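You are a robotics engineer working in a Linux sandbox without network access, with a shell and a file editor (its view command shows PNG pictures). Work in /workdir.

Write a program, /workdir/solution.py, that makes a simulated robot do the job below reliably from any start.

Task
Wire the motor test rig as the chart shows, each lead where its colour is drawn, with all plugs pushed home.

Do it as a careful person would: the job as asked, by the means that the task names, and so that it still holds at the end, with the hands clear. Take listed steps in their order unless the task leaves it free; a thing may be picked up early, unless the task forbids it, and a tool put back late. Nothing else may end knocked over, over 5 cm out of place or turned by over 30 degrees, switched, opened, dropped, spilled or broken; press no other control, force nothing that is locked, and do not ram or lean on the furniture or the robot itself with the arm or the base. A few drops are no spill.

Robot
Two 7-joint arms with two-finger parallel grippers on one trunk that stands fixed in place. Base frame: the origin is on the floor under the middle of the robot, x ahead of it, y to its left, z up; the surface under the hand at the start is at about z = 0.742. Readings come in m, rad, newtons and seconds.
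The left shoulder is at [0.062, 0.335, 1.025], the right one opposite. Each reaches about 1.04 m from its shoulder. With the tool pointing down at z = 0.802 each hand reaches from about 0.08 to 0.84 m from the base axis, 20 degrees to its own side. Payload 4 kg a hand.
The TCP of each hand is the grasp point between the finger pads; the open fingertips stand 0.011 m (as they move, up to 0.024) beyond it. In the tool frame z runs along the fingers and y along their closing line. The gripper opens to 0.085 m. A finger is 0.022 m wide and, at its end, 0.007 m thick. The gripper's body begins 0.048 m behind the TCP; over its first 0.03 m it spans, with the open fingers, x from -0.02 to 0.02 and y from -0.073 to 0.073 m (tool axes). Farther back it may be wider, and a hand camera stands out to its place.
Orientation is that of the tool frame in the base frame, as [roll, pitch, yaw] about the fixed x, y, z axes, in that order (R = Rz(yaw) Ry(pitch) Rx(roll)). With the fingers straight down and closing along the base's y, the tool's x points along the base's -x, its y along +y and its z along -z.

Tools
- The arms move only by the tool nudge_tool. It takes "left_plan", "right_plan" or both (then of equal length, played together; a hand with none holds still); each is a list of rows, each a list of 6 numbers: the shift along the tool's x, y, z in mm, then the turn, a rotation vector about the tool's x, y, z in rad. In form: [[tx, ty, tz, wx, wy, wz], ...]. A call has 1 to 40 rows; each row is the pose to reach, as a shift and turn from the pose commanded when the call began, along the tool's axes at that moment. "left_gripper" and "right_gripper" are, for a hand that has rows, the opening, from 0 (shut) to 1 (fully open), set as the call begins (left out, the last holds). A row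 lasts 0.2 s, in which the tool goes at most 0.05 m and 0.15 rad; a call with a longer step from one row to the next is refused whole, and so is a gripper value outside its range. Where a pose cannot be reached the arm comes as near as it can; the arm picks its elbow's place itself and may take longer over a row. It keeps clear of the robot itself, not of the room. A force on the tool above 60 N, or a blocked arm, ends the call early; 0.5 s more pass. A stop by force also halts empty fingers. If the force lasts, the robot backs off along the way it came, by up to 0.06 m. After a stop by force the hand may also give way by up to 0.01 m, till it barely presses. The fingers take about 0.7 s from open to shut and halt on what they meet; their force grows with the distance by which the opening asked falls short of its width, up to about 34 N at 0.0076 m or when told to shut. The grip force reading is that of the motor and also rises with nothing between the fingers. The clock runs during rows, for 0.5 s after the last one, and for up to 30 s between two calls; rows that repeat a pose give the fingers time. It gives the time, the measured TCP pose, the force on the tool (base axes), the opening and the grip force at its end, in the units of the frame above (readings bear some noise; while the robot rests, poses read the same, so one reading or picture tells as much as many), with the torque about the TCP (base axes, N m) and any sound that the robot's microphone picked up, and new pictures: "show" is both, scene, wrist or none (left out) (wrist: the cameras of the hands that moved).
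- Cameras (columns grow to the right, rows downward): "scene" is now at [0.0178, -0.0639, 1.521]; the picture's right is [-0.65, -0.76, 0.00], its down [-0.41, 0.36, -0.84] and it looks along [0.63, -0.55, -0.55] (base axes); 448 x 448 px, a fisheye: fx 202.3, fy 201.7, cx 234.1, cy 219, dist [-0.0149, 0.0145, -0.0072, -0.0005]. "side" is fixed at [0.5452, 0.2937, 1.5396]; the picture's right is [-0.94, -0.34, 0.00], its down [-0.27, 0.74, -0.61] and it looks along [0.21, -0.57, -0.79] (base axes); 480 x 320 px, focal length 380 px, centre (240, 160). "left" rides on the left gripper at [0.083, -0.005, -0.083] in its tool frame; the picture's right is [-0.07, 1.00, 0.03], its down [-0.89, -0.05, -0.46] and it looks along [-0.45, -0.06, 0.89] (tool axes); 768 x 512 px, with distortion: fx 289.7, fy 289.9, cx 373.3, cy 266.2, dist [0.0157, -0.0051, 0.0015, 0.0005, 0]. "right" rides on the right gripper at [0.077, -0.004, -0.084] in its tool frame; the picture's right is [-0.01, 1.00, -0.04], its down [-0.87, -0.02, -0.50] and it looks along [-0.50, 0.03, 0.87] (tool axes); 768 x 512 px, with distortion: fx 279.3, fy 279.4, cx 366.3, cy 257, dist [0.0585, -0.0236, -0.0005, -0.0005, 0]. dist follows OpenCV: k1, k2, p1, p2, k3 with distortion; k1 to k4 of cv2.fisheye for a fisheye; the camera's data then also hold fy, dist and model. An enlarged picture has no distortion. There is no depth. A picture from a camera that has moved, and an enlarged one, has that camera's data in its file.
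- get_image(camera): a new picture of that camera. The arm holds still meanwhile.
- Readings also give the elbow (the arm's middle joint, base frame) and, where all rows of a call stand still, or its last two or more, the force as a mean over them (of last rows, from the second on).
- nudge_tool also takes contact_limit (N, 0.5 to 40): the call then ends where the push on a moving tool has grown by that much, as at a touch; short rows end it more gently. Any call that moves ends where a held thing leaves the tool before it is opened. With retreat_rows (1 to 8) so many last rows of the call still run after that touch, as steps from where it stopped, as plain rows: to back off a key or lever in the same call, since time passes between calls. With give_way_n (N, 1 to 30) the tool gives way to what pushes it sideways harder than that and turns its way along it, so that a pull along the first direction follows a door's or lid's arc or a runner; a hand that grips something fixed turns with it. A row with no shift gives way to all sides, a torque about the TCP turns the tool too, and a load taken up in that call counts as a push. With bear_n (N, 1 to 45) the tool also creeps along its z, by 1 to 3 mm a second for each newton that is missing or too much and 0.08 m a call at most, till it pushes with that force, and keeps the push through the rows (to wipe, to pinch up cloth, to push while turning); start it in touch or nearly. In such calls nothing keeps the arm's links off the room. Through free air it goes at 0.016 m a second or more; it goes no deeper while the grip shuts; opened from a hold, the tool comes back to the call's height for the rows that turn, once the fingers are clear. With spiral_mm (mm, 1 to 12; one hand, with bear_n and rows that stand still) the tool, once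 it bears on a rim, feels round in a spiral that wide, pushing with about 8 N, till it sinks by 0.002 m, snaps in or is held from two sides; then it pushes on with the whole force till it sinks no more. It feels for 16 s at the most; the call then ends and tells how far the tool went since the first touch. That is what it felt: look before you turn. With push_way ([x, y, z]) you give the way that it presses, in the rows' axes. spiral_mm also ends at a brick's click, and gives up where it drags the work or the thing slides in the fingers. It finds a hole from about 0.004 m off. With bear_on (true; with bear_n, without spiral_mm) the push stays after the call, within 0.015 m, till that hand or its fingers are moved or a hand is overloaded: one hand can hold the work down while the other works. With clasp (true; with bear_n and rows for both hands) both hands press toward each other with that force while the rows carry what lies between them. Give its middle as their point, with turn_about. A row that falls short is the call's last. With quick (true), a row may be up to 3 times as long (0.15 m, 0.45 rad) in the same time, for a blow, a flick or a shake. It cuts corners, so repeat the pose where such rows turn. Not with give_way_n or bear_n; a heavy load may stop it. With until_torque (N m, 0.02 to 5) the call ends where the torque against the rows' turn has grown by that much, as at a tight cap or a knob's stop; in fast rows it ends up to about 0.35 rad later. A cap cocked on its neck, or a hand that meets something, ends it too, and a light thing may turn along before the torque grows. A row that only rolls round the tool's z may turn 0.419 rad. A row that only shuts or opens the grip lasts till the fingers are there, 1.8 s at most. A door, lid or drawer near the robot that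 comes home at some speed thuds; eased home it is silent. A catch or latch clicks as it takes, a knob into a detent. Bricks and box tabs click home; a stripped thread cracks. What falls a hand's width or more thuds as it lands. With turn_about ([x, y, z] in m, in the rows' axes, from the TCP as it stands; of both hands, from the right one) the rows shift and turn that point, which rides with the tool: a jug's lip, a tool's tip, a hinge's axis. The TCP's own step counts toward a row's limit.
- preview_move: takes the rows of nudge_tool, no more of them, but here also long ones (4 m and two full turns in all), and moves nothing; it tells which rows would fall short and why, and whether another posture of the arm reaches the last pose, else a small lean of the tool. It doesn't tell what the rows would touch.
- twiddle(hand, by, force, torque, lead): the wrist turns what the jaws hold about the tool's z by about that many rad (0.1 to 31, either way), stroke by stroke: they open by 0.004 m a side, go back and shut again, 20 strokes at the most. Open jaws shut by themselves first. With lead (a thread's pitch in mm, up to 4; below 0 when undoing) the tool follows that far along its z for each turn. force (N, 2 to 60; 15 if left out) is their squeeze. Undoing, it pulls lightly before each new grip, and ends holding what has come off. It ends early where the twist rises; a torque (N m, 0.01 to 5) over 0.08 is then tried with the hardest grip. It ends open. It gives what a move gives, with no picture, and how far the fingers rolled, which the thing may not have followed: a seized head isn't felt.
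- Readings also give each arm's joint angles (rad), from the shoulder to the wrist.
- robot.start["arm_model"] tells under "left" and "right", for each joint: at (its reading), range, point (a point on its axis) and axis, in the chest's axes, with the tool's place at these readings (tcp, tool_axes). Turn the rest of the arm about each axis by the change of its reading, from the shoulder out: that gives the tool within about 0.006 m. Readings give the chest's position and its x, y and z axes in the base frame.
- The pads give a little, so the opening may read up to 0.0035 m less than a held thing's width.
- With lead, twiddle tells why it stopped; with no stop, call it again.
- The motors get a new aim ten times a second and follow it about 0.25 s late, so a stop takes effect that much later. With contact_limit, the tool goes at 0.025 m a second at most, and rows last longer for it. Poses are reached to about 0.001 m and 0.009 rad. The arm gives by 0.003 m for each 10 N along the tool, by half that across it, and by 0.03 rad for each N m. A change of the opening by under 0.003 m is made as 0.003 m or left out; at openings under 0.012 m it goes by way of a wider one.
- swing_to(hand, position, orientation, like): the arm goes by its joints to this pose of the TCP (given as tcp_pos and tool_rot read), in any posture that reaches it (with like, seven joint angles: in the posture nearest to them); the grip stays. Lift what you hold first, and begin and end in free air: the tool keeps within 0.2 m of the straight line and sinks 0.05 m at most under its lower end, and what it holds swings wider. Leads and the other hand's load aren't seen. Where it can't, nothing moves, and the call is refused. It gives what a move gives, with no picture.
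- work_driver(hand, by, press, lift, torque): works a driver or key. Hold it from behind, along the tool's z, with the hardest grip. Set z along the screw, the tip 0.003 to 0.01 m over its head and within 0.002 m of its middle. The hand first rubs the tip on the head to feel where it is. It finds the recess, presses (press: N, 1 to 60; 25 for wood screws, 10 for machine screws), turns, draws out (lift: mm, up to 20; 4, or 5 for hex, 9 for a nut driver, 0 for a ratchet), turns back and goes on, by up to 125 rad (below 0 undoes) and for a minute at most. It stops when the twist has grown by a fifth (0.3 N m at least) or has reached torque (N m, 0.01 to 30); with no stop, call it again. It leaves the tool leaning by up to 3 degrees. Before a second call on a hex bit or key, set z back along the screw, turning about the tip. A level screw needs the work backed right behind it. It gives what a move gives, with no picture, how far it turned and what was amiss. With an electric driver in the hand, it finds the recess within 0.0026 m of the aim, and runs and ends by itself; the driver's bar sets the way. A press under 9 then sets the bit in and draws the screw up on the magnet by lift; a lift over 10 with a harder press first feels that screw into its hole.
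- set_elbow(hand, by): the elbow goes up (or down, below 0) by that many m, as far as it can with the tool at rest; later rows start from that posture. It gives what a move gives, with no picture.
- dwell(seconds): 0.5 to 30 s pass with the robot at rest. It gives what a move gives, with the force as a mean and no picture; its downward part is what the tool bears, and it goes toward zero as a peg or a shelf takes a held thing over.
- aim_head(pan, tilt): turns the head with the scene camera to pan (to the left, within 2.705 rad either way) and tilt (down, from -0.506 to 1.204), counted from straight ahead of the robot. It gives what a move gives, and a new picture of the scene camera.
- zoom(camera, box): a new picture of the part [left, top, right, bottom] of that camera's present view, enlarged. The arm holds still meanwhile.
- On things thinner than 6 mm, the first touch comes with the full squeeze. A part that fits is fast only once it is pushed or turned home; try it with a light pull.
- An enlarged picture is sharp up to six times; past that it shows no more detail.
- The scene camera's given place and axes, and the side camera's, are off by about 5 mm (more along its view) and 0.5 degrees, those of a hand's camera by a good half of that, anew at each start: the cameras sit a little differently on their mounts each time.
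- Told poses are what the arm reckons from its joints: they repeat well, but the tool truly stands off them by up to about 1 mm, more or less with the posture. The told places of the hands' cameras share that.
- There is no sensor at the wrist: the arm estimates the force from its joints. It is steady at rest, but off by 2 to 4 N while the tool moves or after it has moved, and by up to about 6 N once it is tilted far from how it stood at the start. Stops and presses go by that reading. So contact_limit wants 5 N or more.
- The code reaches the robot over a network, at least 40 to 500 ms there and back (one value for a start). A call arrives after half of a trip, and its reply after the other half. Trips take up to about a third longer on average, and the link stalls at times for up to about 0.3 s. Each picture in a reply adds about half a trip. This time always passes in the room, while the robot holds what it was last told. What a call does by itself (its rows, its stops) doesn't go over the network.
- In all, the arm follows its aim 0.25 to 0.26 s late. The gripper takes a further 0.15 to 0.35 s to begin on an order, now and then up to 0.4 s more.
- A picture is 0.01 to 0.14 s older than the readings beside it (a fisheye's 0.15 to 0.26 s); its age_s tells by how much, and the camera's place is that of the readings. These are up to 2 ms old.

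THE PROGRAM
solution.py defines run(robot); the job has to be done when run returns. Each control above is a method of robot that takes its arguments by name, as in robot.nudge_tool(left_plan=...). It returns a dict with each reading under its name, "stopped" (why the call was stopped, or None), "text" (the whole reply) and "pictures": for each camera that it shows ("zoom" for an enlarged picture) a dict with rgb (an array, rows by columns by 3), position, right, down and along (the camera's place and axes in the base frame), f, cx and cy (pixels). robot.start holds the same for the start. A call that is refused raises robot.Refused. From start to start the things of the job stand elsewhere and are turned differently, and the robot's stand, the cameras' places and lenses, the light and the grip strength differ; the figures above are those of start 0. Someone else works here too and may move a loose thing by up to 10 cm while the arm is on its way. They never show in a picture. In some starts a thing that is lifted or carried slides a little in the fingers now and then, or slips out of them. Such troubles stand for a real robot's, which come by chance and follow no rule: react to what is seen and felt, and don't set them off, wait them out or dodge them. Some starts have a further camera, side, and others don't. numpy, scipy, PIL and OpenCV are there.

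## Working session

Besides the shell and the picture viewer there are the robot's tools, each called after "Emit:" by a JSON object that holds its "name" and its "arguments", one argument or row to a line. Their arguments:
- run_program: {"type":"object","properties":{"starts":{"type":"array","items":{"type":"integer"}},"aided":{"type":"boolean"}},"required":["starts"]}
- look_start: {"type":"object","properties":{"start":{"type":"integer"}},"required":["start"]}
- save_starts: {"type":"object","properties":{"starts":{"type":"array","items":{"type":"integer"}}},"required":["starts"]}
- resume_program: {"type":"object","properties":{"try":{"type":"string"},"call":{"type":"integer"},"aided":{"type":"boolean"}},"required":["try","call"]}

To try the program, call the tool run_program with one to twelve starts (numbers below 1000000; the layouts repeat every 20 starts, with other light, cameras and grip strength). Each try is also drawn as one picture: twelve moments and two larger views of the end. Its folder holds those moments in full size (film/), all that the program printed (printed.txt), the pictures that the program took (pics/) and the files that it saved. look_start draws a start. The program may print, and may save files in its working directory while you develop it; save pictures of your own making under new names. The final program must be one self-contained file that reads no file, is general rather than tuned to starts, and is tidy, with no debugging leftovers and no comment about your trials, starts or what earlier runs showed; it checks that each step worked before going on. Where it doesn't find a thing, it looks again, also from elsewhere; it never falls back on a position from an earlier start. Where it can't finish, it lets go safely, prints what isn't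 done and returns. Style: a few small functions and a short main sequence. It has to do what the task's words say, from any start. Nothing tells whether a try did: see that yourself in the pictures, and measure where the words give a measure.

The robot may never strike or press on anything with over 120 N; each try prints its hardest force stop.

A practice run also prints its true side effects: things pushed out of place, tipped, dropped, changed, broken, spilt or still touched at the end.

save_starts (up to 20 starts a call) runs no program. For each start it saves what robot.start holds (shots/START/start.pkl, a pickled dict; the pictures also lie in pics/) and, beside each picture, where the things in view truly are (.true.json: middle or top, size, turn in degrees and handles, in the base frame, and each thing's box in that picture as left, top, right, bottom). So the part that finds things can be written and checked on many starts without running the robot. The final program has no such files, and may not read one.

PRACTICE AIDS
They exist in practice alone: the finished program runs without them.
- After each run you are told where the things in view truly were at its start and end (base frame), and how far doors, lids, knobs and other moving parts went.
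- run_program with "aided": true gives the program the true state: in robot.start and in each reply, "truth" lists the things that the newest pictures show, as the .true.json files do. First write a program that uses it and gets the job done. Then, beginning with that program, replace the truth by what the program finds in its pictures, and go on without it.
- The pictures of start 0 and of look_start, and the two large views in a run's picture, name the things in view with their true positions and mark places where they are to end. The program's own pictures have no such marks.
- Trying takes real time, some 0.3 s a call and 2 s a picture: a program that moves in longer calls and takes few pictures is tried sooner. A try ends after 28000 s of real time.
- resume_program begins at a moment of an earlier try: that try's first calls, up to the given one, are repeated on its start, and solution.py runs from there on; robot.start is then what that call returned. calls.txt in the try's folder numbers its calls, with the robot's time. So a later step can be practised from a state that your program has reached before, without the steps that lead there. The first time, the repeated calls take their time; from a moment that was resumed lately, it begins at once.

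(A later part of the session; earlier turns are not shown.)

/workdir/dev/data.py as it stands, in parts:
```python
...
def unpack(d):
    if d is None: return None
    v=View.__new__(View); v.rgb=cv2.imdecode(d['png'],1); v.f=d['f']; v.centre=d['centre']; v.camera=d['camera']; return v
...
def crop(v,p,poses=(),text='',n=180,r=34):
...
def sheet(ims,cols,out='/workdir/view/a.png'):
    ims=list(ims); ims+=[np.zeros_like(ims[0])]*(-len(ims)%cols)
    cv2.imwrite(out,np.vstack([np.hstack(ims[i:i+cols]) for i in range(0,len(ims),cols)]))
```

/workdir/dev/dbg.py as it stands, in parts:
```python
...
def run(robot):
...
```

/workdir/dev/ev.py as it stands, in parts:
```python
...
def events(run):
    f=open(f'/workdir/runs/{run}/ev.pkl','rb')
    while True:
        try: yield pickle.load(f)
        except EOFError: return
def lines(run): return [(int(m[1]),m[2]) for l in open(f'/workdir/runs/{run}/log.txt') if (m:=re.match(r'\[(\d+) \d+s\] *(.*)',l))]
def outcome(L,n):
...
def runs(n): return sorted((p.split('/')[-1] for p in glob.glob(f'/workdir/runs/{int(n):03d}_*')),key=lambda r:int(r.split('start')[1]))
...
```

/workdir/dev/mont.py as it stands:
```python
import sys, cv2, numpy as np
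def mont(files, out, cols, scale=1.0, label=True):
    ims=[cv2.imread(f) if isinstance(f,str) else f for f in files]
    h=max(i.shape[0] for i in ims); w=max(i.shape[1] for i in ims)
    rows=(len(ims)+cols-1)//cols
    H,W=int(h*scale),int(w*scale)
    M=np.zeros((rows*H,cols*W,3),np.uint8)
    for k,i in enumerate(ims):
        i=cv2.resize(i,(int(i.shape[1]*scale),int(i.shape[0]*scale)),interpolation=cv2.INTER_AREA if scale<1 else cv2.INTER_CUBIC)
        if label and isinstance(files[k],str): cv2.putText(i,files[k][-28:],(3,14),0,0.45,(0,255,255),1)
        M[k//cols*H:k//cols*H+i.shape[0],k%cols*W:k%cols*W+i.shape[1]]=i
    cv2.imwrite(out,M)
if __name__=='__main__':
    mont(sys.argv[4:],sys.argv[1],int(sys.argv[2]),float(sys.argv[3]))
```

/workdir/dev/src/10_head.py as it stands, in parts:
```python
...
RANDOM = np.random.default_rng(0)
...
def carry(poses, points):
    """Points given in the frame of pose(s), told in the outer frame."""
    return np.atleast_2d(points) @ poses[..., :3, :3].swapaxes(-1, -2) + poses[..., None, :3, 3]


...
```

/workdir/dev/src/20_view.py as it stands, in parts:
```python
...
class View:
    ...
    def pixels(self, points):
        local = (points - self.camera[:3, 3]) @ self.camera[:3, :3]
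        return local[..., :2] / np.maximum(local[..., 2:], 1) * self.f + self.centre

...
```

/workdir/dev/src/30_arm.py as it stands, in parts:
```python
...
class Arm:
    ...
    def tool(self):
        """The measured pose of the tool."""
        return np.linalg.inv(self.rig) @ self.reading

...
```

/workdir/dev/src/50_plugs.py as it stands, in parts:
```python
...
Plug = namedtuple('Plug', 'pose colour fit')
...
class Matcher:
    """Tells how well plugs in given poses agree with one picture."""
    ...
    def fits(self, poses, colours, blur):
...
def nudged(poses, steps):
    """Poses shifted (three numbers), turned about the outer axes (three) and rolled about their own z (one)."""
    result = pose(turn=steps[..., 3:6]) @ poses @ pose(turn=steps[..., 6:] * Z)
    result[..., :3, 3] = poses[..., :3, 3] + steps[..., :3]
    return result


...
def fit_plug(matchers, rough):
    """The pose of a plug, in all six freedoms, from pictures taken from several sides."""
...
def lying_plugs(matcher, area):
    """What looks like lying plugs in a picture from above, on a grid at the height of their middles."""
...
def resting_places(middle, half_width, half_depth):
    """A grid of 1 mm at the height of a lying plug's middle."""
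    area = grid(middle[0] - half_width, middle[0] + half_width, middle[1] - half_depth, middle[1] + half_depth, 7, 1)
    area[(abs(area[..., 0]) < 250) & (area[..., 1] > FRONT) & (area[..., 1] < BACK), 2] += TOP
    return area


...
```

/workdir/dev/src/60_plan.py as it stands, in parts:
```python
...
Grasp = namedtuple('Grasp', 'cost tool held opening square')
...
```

```bash
cd /workdir; ls runs | tail -15; ls runs/013_start0; cat dev/st.py; cat dev/m.py; cat dev/ev.py; cat dev/data.py | head -60; cat dev/lib.py | head -60
```

```text
012_start0
012_start15
012_start3
013_start0
013_start1
013_start10
013_start15
013_start16
013_start19
013_start2
013_start3
013_start4
013_start5
013_start6
013_start8
calls.txt
ev.pkl
film
film.png
log.txt
pics
printed.txt
solution.py
from ev import *
from collections import Counter
C=Counter()
for r in runs(sys.argv[1]):
    o=[]; t=0
    for n,l in lines(r):
        if l.startswith('SURVEY'): o.append(f'|{n}')
        elif l.startswith('INSPECT'): col=l.split()[2]; col={'black':'K','red':'R','orange':'O','yellow':'Y','blue':'B'}[col]
        elif l.startswith('calibrated'): o.append('cal'+l.split()[1][0])
        elif l.startswith('plan'): s=l.split('socket ')[1].split()[0]; o.append(col+('r' if s=='None' else s))
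        elif l.startswith('CORD'): o[-1]+='c'; C['cord']+=1
        elif 'spiral' in l: o[-1]+='~'; C['spiral']+=1
        elif 'left the tool' in l: o[-1]+='L'
        elif l.startswith('laid'): o[-1]+='_'; C['laid']+=1
        elif l.startswith('swing'): C['swing']+=1
        elif l.startswith('PRESS') and 'top' not in l: p=l.split()[2]; k='N' if p=='None' else '+' if abs(float(p))<1 else f'({p})'; o[-1]+=k; C['P'+k[0]]+=1
        elif l.startswith('SETBACK'):
            m=l[8:].split(' <')[0]; C[m+' <'+' '.join(l.split()[-2:])]+=1
            if 'no loose' in m: o.append(col+'?')
            elif 'gripped' in m: o.append(col+'!grip')
            elif o: o[-1]+='!'+{'nothing':'no','way':'held','rose':'rose','socket':'pin','fingers':'fing','down':'lay','at':'look','pose':'pose','reach':'reach','slipped':'slip'}.get(m.split()[-1],m.split()[-1])
    print(r[9:],':',' '.join(o))
for k,v in C.most_common(): print(v,k,end='; ')
from ev import *
T=[]
for r in sys.argv[1].split(','):
  for e in events(r):
    if e['kind']=='survey':
        im=bgr(mosaic([unpack(d) for d in e['views']],1.2)[::-1]); cv2.putText(im,f"{r} {e['n']}",(4,16),0,0.5,(255,255,255)); T.append(im)
sheet(T[-8:],2,'/workdir/view/b.png')
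from data import *
import sys,re
def events(run):
    f=open(f'/workdir/runs/{run}/ev.pkl','rb')
    while True:
        try: yield pickle.load(f)
        except EOFError: return
def lines(run): return [(int(m[1]),m[2]) for l in open(f'/workdir/runs/{run}/log.txt') if (m:=re.match(r'\[(\d+) \d+s\] *(.*)',l))]
def outcome(L,n):
    o=[]
    for k,l in L:
        if k<=n: continue
        if l.startswith(('INSPECT','SURVEY')): break
        if l.startswith('picked'): o.append('w'+l.split()[2])
        if 'left the tool' in l: o.append('LOST')
        if l.startswith('SETBACK'): o.append('!'+'.'.join(l.split('<')[0].split()[-2:]))
        if l.startswith('laid'): o.append('laid')
        if l.startswith('PRESS'): o.append('P'+':'.join(l.split()[1:]))
    return ' '.join(o)
def grasp_tile(e,g,text,n=200,r=45,vi=0):
    v=unpack(e['views'][vi]); P=e['plug'][0]; im=crop(v,P[:3,3],[P],f"{e['n']} {COLOURS[e['plug'][1]][:3]} f{e['plug'][2]:.2f}"+(f" c{g.cost:.1f} o{g.opening:.0f}" if g else ''),n,r)
    c=v.pixels(P[:3,3]); k=n/2/(v.f*r/np.linalg.norm(v.camera[:3,3]-P[:3,3]))
    if g:
        for s in (-1,1):
            q=carry(g.tool,[[x,s*(g.opening/2+y),23] for x,y in ((-11,0),(11,0),(11,6.5),(-11,6.5))])
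            cv2.polylines(im,[np.int32((v.pixels(q)-c)*k+n/2)],True,(255,0,255),1,cv2.LINE_AA)
    cv2.rectangle(im,(0,n-15),(n,n),(0,0,0),-1); cv2.putText(im,text,(2,n-4),0,0.4,(255,255,255),1)
    return im
def tiles(run,keep=lambda t,g:True,**k):
    L=lines(run)
    for e in events(run):
        if e['kind']=='inspect': last=e
        if e['kind']=='plan':
            t=outcome(L,e['n']); g=Grasp(*e['grasp'])
            if keep(t,g): yield grasp_tile(last,g,run.split('start')[1]+(' D ' if e['socket'] is not None else ' R ')+t,**k)
def runs(n): return sorted((p.split('/')[-1] for p in glob.glob(f'/workdir/runs/{int(n):03d}_*')),key=lambda r:int(r.split('start')[1]))
if __name__=='__main__':
    keep=eval('lambda t,g:'+(sys.argv[2] if len(sys.argv)>2 else 'True'))
    T=[t for r in (runs(sys.argv[1]) if '_' not in sys.argv[1] else [sys.argv[1]]) for t in tiles(r,keep)]; print(len(T)); sheet(T[:81],9)
from lib import *
import pickle,glob
from mont import mont
def unpack(d):
    if d is None: return None
    v=View.__new__(View); v.rgb=cv2.imdecode(d['png'],1); v.f=d['f']; v.centre=d['centre']; v.camera=d['camera']; return v
def bgr(i): return np.ascontiguousarray(i[...,::-1])
def datasets(pat='0[01][09]_*'):
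    for f in sorted(glob.glob(f'/workdir/runs/{pat}/data.pkl')):
        D=pickle.load(open(f,'rb')); D['name']=f.split('/')[-2].split('start')[1]; yield D
def mosaic(views,step=1.5):
    G=grid(-460,440,-40,340,6,step); im=np.zeros(G.shape,np.uint8); best=np.full(G.shape[:2],1e9)
    for v in views:
        if v is None: continue
        d=np.where(v.shows(G),np.linalg.norm(v.pixels(G)-np.array(v.rgb.shape[1::-1])/2,axis=-1),1e9); m=d<best; im[m]=v.colours(G)[m]; best=np.minimum(best,d)
    return im
EDGES=[(np.array(a)*[6,6,15],np.array(b)*[6,6,15]) for a in product((-1,1),repeat=3) for b in product((-1,1),repeat=3) if a<b and sum(i!=j for i,j in zip(a,b))==1]+[(15*Z,33*Z),(6*X+8*Z,16*X+8*Z)]
def crop(v,p,poses=(),text='',n=180,r=34):
    c=v.pixels(p); h=v.f*r/np.linalg.norm(v.camera[:3,3]-p); k=n/2/h
    M=np.array([[k,0,n/2-c[0]*k],[0,k,n/2-c[1]*k]])
    im=bgr(cv2.warpAffine(v.rgb,M,(n,n),flags=cv2.INTER_LINEAR))
    im=(255*(im/255)**0.7).astype(np.uint8)
    for P,col in zip(poses,((0,255,0),(255,0,255),(255,255,0))):
        for a,b in EDGES:
            q=(v.pixels(carry(P,np.array([a,b])))-c)*k+n/2
            cv2.line(im,tuple((q[0]*16).astype(int)),tuple((q[1]*16).astype(int)),col,1,cv2.LINE_AA,4)
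    cv2.putText(im,text,(2,12),0,0.42,(0,0,0),3); cv2.putText(im,text,(2,12),0,0.42,(255,255,255),1)
    return im
def sheet(ims,cols,out='/workdir/view/a.png'):
    ims=list(ims); ims+=[np.zeros_like(ims[0])]*(-len(ims)%cols)
    cv2.imwrite(out,np.vstack([np.hstack(ims[i:i+cols]) for i in range(0,len(ims),cols)]))
import glob as _g
for _f in sorted(_g.glob('/workdir/dev/src/*.py')): exec(compile(open(_f).read(),_f,'exec'))
np.set_printoptions(precision=2,suppress=True,linewidth=200)
```

View /workdir/start0/pics/000_side.png

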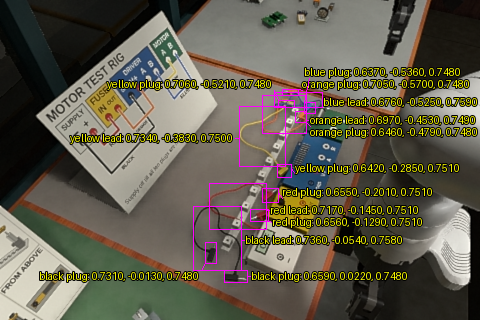

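```bash
cd /workdir/dev; python3 st.py 13; python3 m.py 013_start16
```

```text
0 : calr |63 O5~+ Or_ O? Kr_ K0c K0!no Rr_ R1~+ Rr!rose!held YrL!held Br_ B9~+ Br_ B7~+ Kr_ K0c K0L!no Y8c Y8~+ |525 Rr_ R2ccc R2~+ Yr!held O3ccc O3!fing K? K? K? K? O? |729 Or_ O3ccc O3~+ Y? K? Kr_ K0~+ Kr_ K4~+ |966 Y6~+++++++++++
1 : calr |64 Kr_ Kr_ Kr_ Or!noL!rose Or_ O5!fing Y8!no Yr_ Y8+ B9+ Kr_ K0c K0+ B7!slip!lay Rr_ R? R2ccc R2~+ |497 Or_ Or_ Or!no Y? K4ccc K4+ R1+ O5~!slip!lay Y? |737 Yr_ Yr_ Yr_ Or_ Or_ Or_ B? B? O? O? |913 Yr_ Yr_ Yr_ Or_ O5ccc O3!no |1053 O5ccc Or_ Or_ O? Y6_ Yr_
2 : calr |63 B7~+ Kr_ Kr_ K4ccc K4~+ OrL!fing R2ccc R2~(4.4)+ K? Rr_ R1ccc R1_ R1ccc R1~!held!lay Y8~+ Y6~(13.1)(13.5)(8.2) Y6ccc Y6!slip_ Y? B9~+ |661 Or_ Or_ Or_ O5ccc O5~+ Kr_ K0c K0~(11.6)+ |907 Y? Or_ O3ccc O3~(4.3)(4.3)(5.0) Or_ |1058 O3ccc O3!slip!lay O? Y? |1139 |1151 |1163 |1175 |1187 |1199 |1211 Y? R? |1235
3 : calr |63 Or_ Or_ Or_ Or_ O3ccc O3+ Kr_ K4~+ Yr_ Yr_ Yr!no Yr_ Y8+ Rr_ Rr_ R1+!look B9+ Kr_ K0~+ B7+ |630 Rr_ Rr_ Rr_ Yr_ Y6+ Or_ Or_ O? R? O? |826 Or_ O5!no |877 Rr_ R2ccc R2+ O5++++++++
4 : call |62 Yr_ Y6~+ Br_ Br_ B7!held!lay R2ccc R2~!pose!fing K0~+ K? Rr_ Rr_ R2ccc R2!slip_ Or_ Or_ Or_ Yr_ Yr_ Yr_ B? |575 K? Br_ Br_ Br_ Or_ Or_ O3ccc O3~+ K? R? Y8L!rose!fing O5ccc O5~+ B? Y? |883 Kr_ K4ccc K4~+ Y8_
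5 : calr |63 Kr_ K4~+ Kr_ K0~+ Or_ O5~+ Y8~~!pin!lay Y8c Y8~+ O? Rr_ Rr_ Rr_ R1~+ B9!pose_ B9!pose_ B9+ B7~+ |603 Rr_ R2ccc R2~+ Or_ Or_ O3ccc O3~+ Yr!fing |839 |851 |863 |875 Yr!fing |900 Yr!rose!held |935 Yr_ Y? Y? |981 Y? |999 Y? |1017 |1029 Y?
6 : calr |65 K? Kr_ Kr_ Kr_ B9~+ Rr_ R1ccc R1~+ Rr_ R2ccc R2!slip!lay Or_ O3ccc O3~(5.9)+ Or_ O5ccc O5~+ Y6~+ Y? Br_ B7~+ |674 R2ccc Rr!fing K0ccc K0~+ K? Yr_ Y8+ K? K? R? |884 K? Rr_ R2ccc R2~+ K? |1004 K? Kr_ Kr_ Kr_ |1087 K? K? |1111 K? K? |1135 K? K? |1159 K?
8 : calr |65 Rr!noL!rose OrL!fing Yr_ Y8~(-3.4) Y? B9N Br_ B9(-3.3) R2ccc R2(-3.0) Or_ O3c O5~(-3.1) K? Kr_ K4~(9.6)(9.7)(9.9) Kr_ |549 Or_ O5ccc O3~(-3.4) B9ccc B9~~!pin_ B7c B7(-3.3) Y? Y8ccc Y8!held K4~(-3.0) Kr_ Kr_ K4ccc K0(9.9)(10.1)(4.8) K? Rr!held K? B? B? Y? B? |1045 K? Rr_ R? O? O? Y? K? O? K? K? B? Y? |1149 Y6
10 : calr |64 B9~+ Kr_ K0~+ R2ccc R2~+ Or_ O5~+ O? Y6~+ Y8~+ K4cc K4!held!held R1ccc Rr_ R1ccc R1~+ B7+ |601 Or_ O3ccc O3~+ K? K? |718 K? K? |743 K? K? |767 K? K? |791 K? K? |815 K? K? |839 K? K? |868 K? K? |892 K? K? |917 K? K? |941 K? K?
15 : calr |64 O5ccc O5~+ Br_ B9+ Rr_ R1~+ Y6~+ Yr!held B7!no Kr!fing R2ccc R2+ Or_ Or_ O3ccc Or_ Kr_ Kr_ K0~~!pin_ |606 K? Yr!fing B? O? K?!held K0ccc K0~+ Y? |730 Yr_ Y8~+ K? K? O3ccc O3!no |863 Or!fing Kr_ K4ccc K4!fing K? O? B? |980 O3ccc O3~+ K? K?
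16 : calr |63 Or_ Or_ Or_ Rr_ R2ccc R2~+ R1ccc R1!fing Yr_ Yr_ Y8~+ Br_ B9!no B9~+ O3ccc O3+ Kr_ K4~+ K? Y? |578 R1ccc R1~+ B7~+ K? Or_ Or_ O5+ K? Y6+ |843 K? K? |867 K? K? |891 K? K? |916 K? K? |941 K? K? |965 K? K? |989 K? K? |1013 |1025 K? K? |1049 K? K?
19 : calr |64 O5+ R!grip Or_ Or_ OrL!held Kr_ Kr_ K0ccc K0+ Kr_ K4+ R1ccc R1+ Y8+ B9+ |498 Yr_ Yr_ Yr_ Rr_ R2ccc Rr_ R2ccc Rr_ Or_ O3ccc O3+ B7c B7_ B7!slip_ Br_ |887 R2ccc R2_ Rr_ R2ccc R2_ Y6+ B? B? R? |1084 R2ccc R2_ R2ccc
665 swing; 191 cord; 160 laid; 135 no loose plug is there <handle plan; 107 P+; 77 spiral; 22 P(; 12 a place cannot be looked at <calibrate look; 12 the fingers closed on nothing <handle pick; 9 the hand was held up on its way <lay_down travel; 8 something is in the way of the fingers <handle pick; 7 the plug has slipped <handle insert; 7 there is no way to lay the plug down <handle lay_down; 6 the plug has left the fingers <wire handle; 3 the hand was held back as it rose <handle rise; 3 there is no way to a pose <travel swing; 3 the pin did not find the socket <handle insert; 2 the hand was held back as it rose <recover rise; 2 the hand was held up on its way <insert travel; 1 the hand was held up on its way <point_at travel; 1 a place cannot be looked at <inspect look; 1 PN; 1 the hand was held up on its way <look travel; 1 the plug cannot be gripped where it lies <handle plan; 
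```

View /workdir/view/b.png

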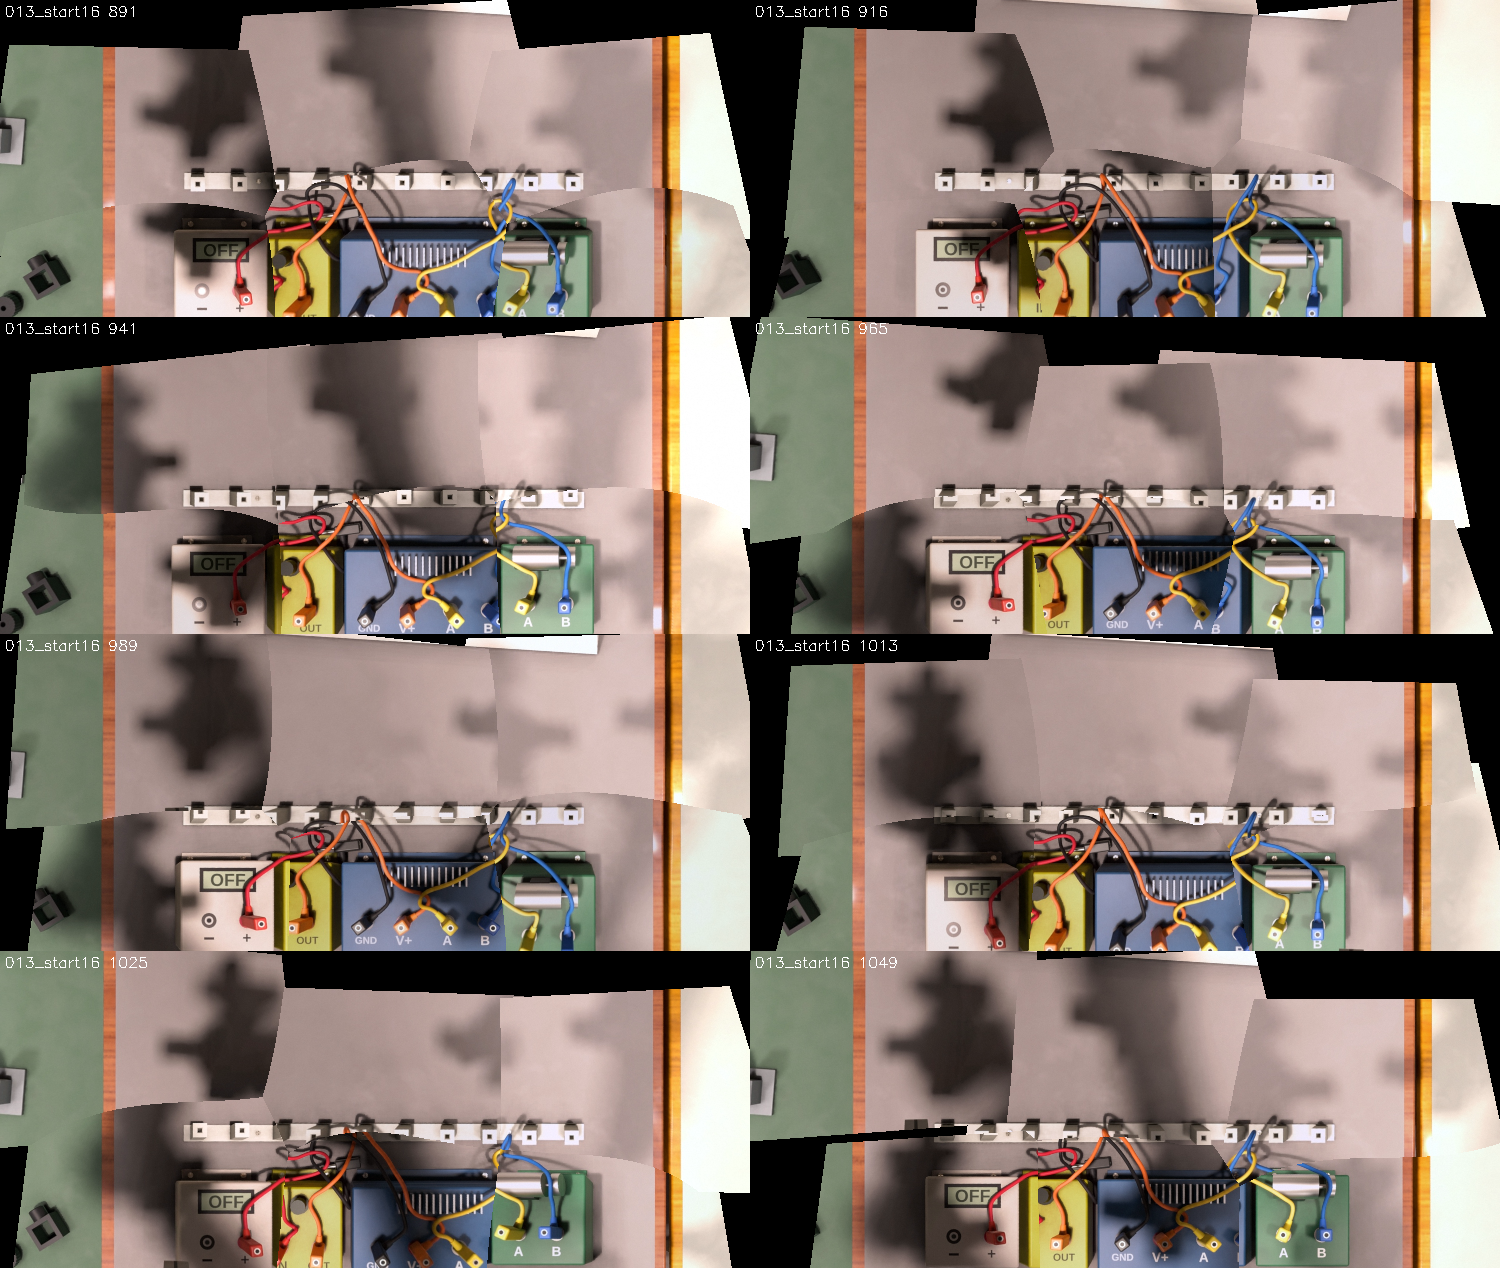

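```bash
cd /workdir/dev; cat > miss.py <<'E'
from ev import *
cases=[('013_start16',(704,-247),0),('013_start10',(688,-227),0),('013_start6',(797,-137),0),('013_start15',(781,-251),0),('013_start5',(796,-382),3)]
T=[]
for r,b,c in cases:
    E=list(events(r)); rig=[e for e in E if e['kind']=='cal'][-1]['rig']
    p=carry(np.linalg.inv(rig),[*b,rig[2,3]+8])[0]; print(r,p)
    S=[e for e in E if e['kind']=='survey'][-5:]
    row=[]
    for e in S:
        vs=[unpack(d) for d in e['views']]; v=min(vs,key=lambda v:np.linalg.norm(v.pixels(p)-np.array(v.rgb.shape[1::-1])/2))
        row.append(crop(v,p,[],f"{r[9:]} {e['n']}",200,50))
    I=[e for e in E if e['kind']=='inspect' and np.linalg.norm((e['rough'][0][:3,3]-p)[:2])<40 and e['plug'][1]==c][-3:]
    for e in I: row.append(crop(unpack(e['views'][0]),p,[e['plug'][0]],f"I {e['n']} {e['plug'][2]:.2f}",200,50))
    T+=row+[0*row[0]]*(8-len(row))
sheet(T,8)
E
python3 miss.py
```

```text
013_start16 [-51.28  79.58   8.  ]
013_start10 [-151.56  119.96    8.  ]
013_start6 [-40.23 195.21   8.  ]
013_start15 [-139.97  215.64    8.  ]
013_start5 [135.41 182.24   8.  ]
```

View /workdir/view/a.png

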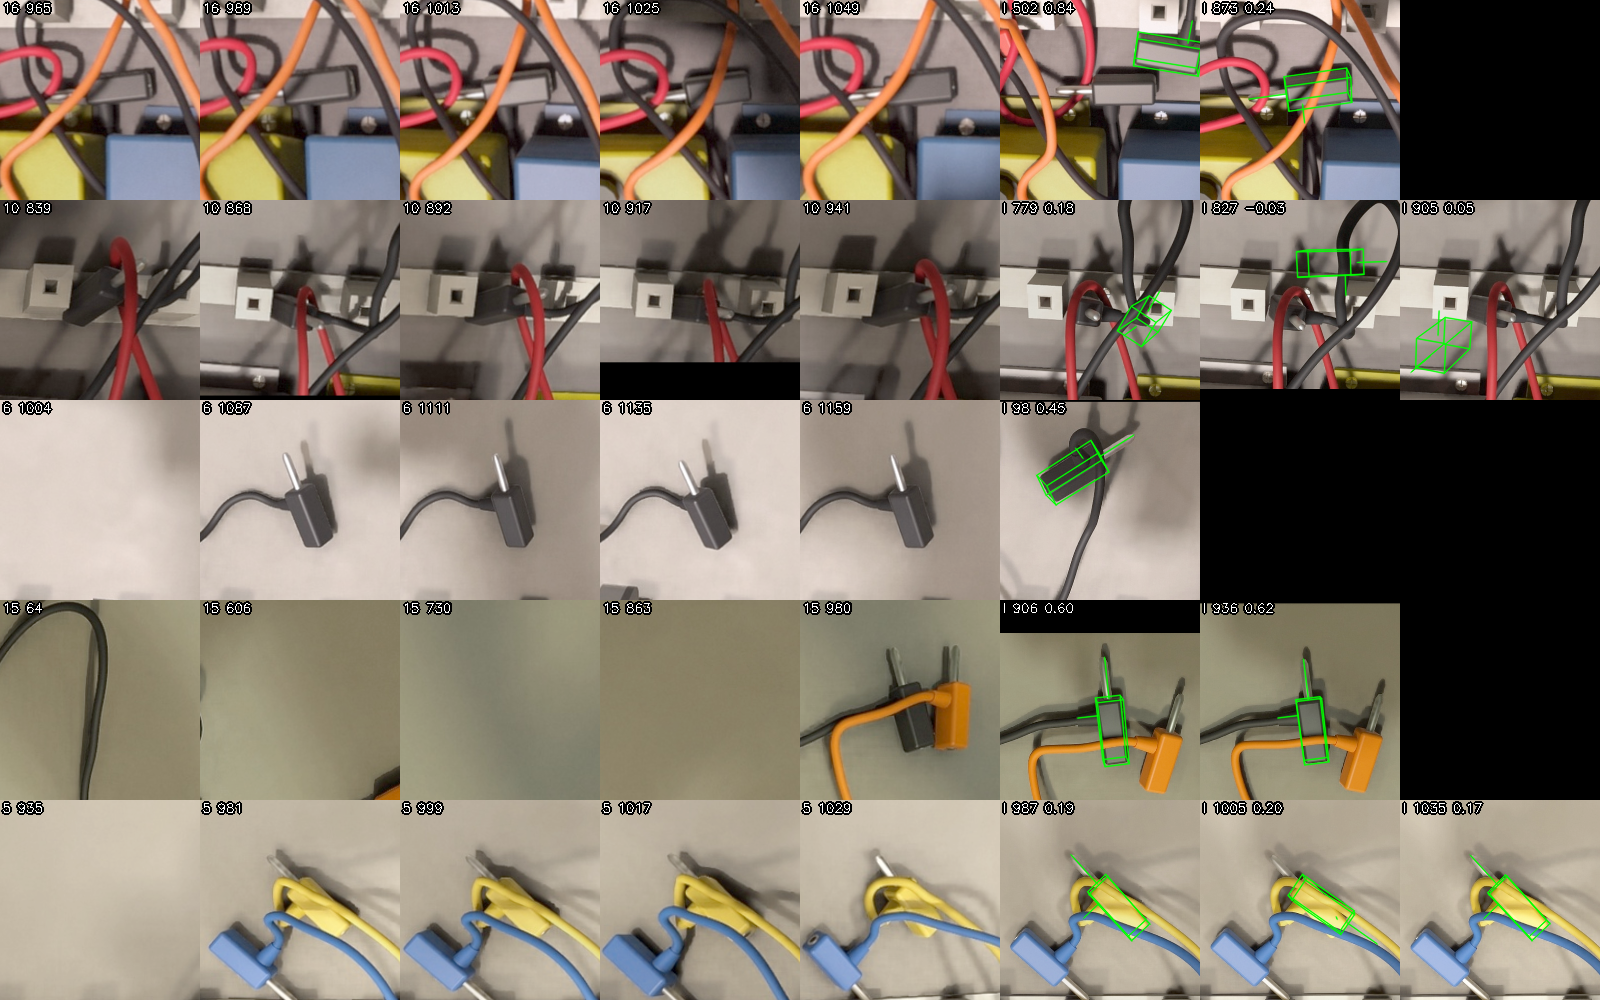

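```bash
cd /workdir/dev; cp -r src old/src013; cat > t19.py <<'E'
from ev import *
import time
e=[e for e in events('013_start10') if e['kind']=='inspect' and e['n']==827][0]
t=time.time(); M=[Matcher(unpack(d),e['grey'],e['rough'][0][:3,3]) for d in e['views']]; print('matchers',time.time()-t, M[0].view.rgb.shape, M[0].scale)
P=nudged(np.tile(e['rough'][0],(5000,1,1)),RANDOM.normal(size=(5000,7))*10)
t=time.time(); M[0].fits(P,0,2); print(time.time()-t)
t=time.time(); M[0].fits(P,0,2); print(time.time()-t)
t=time.time(); nudged(P,RANDOM.normal(size=(5000,7))); print(time.time()-t)
t=time.time(); fit_plug(M,Plug(*e['rough'])); print(time.time()-t)
t=time.time(); lying_plugs(M[0],resting_places(e['rough'][0][:3,3],55,50)); print(time.time()-t)
import cProfile; cProfile.run('for i in range(10): M[0].fits(P,0,2)',sort='tottime')
E
python3 t19.py | head -30; grep -h "^sim\|END" ../runs/013_start*/log.txt; cat t8.py
```

```text
matchers 0.2198619842529297 (512, 768, 3) 4.084692850333709
0.06148862838745117
0.024371623992919922
0.0027980804443359375
0.6795778274536133
0.18914484977722168
         2063 function calls in 0.243 seconds

   Ordered by: internal time

   ncalls  tottime  percall  cumtime  percall filename:lineno(function)
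       10    0.078    0.008    0.243    0.024 50_plugs.py:63(fits)
       10    0.041    0.004    0.041    0.004 20_view.py:25(pixels)
       30    0.026    0.001    0.026    0.001 {method 'take' of 'numpy.ndarray' objects}
       10    0.023    0.002    0.023    0.002 10_head.py:74(carry)
       50    0.018    0.000    0.018    0.000 {method 'reduce' of 'numpy.ufunc' objects}
       30    0.013    0.000    0.024    0.001 50_plugs.py:59(index)
      100    0.009    0.000    0.009    0.000 {method 'astype' of 'numpy.ndarray' objects}
       10    0.008    0.001    0.009    0.001 numeric.py:1556(cross)
       30    0.008    0.000    0.012    0.000 _methods.py:117(_mean)
       30    0.005    0.000    0.035    0.001 50_plugs.py:74(<genexpr>)
       10    0.003    0.000    0.018    0.002 10_head.py:53(unit)
       60    0.003    0.000    0.003    0.000 _methods.py:98(_clip)
       10    0.002    0.000    0.015    0.001 _linalg.py:2623(norm)
       10    0.001    0.000    0.002    0.000 shape_base.py:380(stack)
       10    0.001    0.000    0.001    0.000 {built-in method numpy._core._multiarray_umath.c_einsum}
       30    0.001    0.000    0.001    0.000 {method 'conj' of 'numpy.ndarray' objects}
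       20    0.001    0.000    0.001    0.000 {built-in method builtins.abs}
       60    0.000    0.000    0.001    0.000 numeric.py:1420(normalize_axis_tuple)
       30    0.000    0.000    0.000    0.000 _methods.py:75(_count_reduce_items)
[1084 1945s] END real 2591 cpu 118
[1194 2223s] END real 2985 cpu 144
[965 1755s] END real 2273 cpu 129
[1072 2226s] END real 2682 cpu 125
[1071 1927s] END real 2370 cpu 142
[1171 2221s] END real 2773 cpu 129
[1245 2221s] END real 2880 cpu 144
[1069 2218s] END real 2838 cpu 112
[1006 2214s] END real 2631 cpu 113
[1046 2071s] END real 2628 cpu 123
[1173 2220s] END real 2688 cpu 140
[1190 2235s] END real 2816 cpu 134
# weights of the outline's parts from true and false candidates
from data import *
import lib,sys
from scipy.optimize import minimize
cv2.setNumThreads(1)
GT=pickle.load(open('gt2.pkl','rb')); OLD=pickle.load(open('gt.pkl','rb'))
def half(v):
    v.rgb=cv2.GaussianBlur(cv2.resize(v.rgb,None,fx=.5,fy=.5,interpolation=cv2.INTER_AREA),None,0.5); v.rgb=np.uint8(np.clip(v.rgb+np.random.normal(size=v.rgb.shape)*1.2,0,255)); v.f/=2; v.centre=(v.centre+.5)/2-.5; return v
CASES=[]
for D in datasets():
    S=[unpack(v) for v in D['survey'] if v]; G=grid(-310,310,140,280,0,8)
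    greys=[np.median(v.colours(G)[v.shows(G)],0) for v in S]
    T=[(P if np.linalg.norm(carry(P,[4,0,9])[0]-p)<4.5 else P0,c) for (P,c,f),P0,(p,vs) in zip(GT[D['name']],OLD[D['name']],D['close'])]
    if D['name']=='8': T.append((facing([22,75,8],[1,-.1,0],Y),3))
    for v,x,g in zip(S,(-240,0,240),greys): CASES.append((v,g,np.array([x,150,0]),grid(x-150,x+150,-60,350,7,1),T))
    for (p,vs),(P,c) in zip(D['close'],T):
        if c==0:
            for v in vs: CASES.append((half(unpack(v)),greys[0 if p[0]<-120 else 1],p,grid(p[0]-90,p[0]+90,p[1]-60,p[1]+60,7,1),T))
def feats(M,P,c):
    M.fits(P,c,0.5); return np.stack([M.cues[:,M.parts==k].sum(1) for k in range(5)],1)
def gather(only):
    pos=[];neg=[];found=[]
    for v,g,t,A,T in CASES:
        if only and v.rgb.shape[0]<400: continue
        A[(abs(A[...,0])<250)&(A[...,1]>FRONT)&(A[...,1]<BACK),2]=46
        M=Matcher(v,g,t)
        if only: M.masks[0]=0
        else: M.masks[1:]=0
        K=distinct([k for k in lying_plugs(M,A)])
        for k in K[:15]:
            if all(np.linalg.norm(v.pixels(k.pose[:3,3])-v.pixels(P[:3,3]))>14*M.scale for P,c in T if c==k.colour): neg.append(feats(M,k.pose[None],k.colour)[0])
        for P,c in T:
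            if min(c,1)==only and abs(P[2,2])<.7 and v.shows(carry(P,[[0,0,-17],[0,0,33],[16,0,7]])).all() and A[0,0,0]+15<P[0,3]<A[0,-1,0]-15:
                Q,f=refine([M],P[None],c,(.7,.7,0,0,0,3,0),(.7,.5,.5)); pos.append(feats(M,Q,c)[0])
                found.append(max([k.fit for k in K if apart(k.pose,P)[0]<9]+[-9]))
    return np.array(pos),np.array(neg),np.array(found)
only=int(sys.argv[1]); lib.EP[:]=eval(sys.argv[2]); NEG=[]; W0=STROKE_WEIGHTS[only].copy()
for it in range(3):
    pos,neg,found=gather(only); NEG.append(neg); W=STROKE_WEIGHTS[only]
    sp,sn=(pos*W).sum((1,2)),(neg*W).sum((1,2))
    print(sys.argv[1:],len(pos),'pos',np.percentile(sp,[3,10,25,50]),'found',np.percentile(found,[3,10,25,50]),'neg top',np.sort(sn)[[-1,-5,-20,-60]],'above 20th',(sp>np.sort(sn)[-20]).mean().round(2),(found>np.sort(sn)[-20]).mean().round(2))
    N=np.concatenate(NEG)
    def loss(w):
        w=w.reshape(5,4); return np.logaddexp(0,-15*((pos*w).sum((1,2))-.3)).mean()+8*np.logaddexp(0,15*((N*w).sum((1,2))-.3)).mean()+0.02*((w-W0)**2).sum()
    STROKE_WEIGHTS[only]=minimize(loss,W.ravel().astype(float)).x.reshape(5,4)
print(STROKE_WEIGHTS[only].round(1).ravel())
```

```bash
cd /workdir/dev; cat > t20.py <<'E'
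from ev import *
R=[]
for r in runs(13):
    L=lines(r)
    for e in events(r):
        if e['kind']=='inspect': last=e
        if e['kind']=='plan':
            g=Grasp(*e['grasp']); P=last['plug'][0]; y=P[:3,:3].T@g.tool[:3,1]; t=outcome(L,e['n'])
            if t.startswith('w') and abs(y[2])<0.25 and g.opening>16:
                roll=np.degrees(np.arctan2(y[1],y[0])); roll=abs((roll+45)%90-45)
                if roll>6: R.append((round(roll),int(g.square),round(g.cost,1),t))
for x in sorted(R): print(*x,end=' | ')
E
python3 t20.py; cat rl.py
```

```text
6 1 1.1 w12.0 P3:-3.4 | 6 1 1.4 w13.0 P6:-0.1 | 6 1 1.7 w12.5 P3:-0.4 | 6 1 3.8 w11.9 P3:-0.5 | 7 1 1.0 w12.0 P2:-0.4 | 7 1 1.1 w13.0 P9:-0.4 | 7 1 1.3 w12.5 P3:-0.4 | 7 1 1.7 w12.0 P2:0.2 | 7 1 3.4 w12.4 P2:-0.4 | 8 1 0.9 w12.0 laid | 9 0 2.5 w0.0 !the.fingers | 9 1 1.6 w12.4 P3:0.5 | 9 1 1.8 w12.8 P9:-0.0 | 9 1 3.9 w11.9 P2:0.0 | 10 1 1.1 w13.2 P5:-0.1 | 10 1 1.3 w12.9 P4:-0.2 | 10 1 1.5 w12.0 P8:-0.2 | 10 1 1.6 w12.0 P0:-0.1 | 10 1 2.0 w12.7 P7:-3.3 | 10 1 3.3 w12.4 P0:0.0 | 11 1 1.4 w13.2 !its.way !plug.down | 11 1 1.5 w12.2 P1:-0.2 !looked.at | 11 1 1.6 w13.0 laid | 12 1 1.3 w13.0 laid | 12 1 1.4 w12.0 P0:11.6 P0:-0.1 | 12 1 1.4 w12.1 P1:-0.1 | 13 1 1.6 w13.0 laid | 13 1 1.8 w12.5 P5:-0.5 | 14 1 1.5 w13.3 laid | 14 1 1.6 w12.8 P1:0.0 | 14 1 3.1 w12.8 P2:4.4 P2:-0.0 | 15 1 1.8 w12.4 P4:0.2 | 15 1 1.9 w12.7 !the.socket laid | 15 1 2.0 w12.8 P6:13.1 P6:13.5 P6:8.2 | 15 1 2.3 w13.3 laid | 15 1 2.4 w12.4 !has.slipped !plug.down | 15 1 2.6 w12.2 P4:-0.3 | 16 1 2.1 w12.3 | 16 1 3.0 w12.5 P7:-0.1 | 17 1 2.0 w13.5 LOST !it.rose !the.fingers | 17 1 3.5 w13.6 laid | 18 1 2.2 w13.3 laid | 18 1 2.3 w13.5 laid | 19 1 2.2 w15.8 P4:-0.0 | 19 1 2.4 w12.2 P6:-0.1 | 21 0 1.8 w14.0 laid | 22 1 2.8 w13.0 P9:-0.1 | 22 1 2.8 w13.1 LOST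 P4:9.6 P4:9.7 P4:9.9 | 22 1 3.2 w12.2 P3:-0.0 | 33 0 1.2 w13.6 laid | 33 0 1.2 w16.8 laid | 34 0 1.2 w16.9 laid | 36 0 1.4 w12.5 laid | 36 0 1.4 w16.8 laid | 40 0 1.2 w16.9 laid | 40 0 1.3 w12.0 laid | 41 0 1.4 w17.6 laid | 44 0 1.2 w16.9 laid | from ins import *
T=[]
for r in runs(sys.argv[1]):
    L=lines(r)
    for e in events(r):
        if e['kind']=='inspect': last=e
        if e['kind']=='plan' and e['socket'] is None and any(l.startswith('laid') and e['n']-16<n<e['n'] for n,l in L):
            P=last['plug'][0]; T.append(grasp_tile(last,Grasp(*e['grasp']),f"{r[9:]} {P[0,3]:.0f},{P[1,3]:.0f},{P[2,3]:.0f} pz{P[2,2]:.1f} sz{P[2,0]:.1f}",180))
print(len(T)); sheet(T,9)
```

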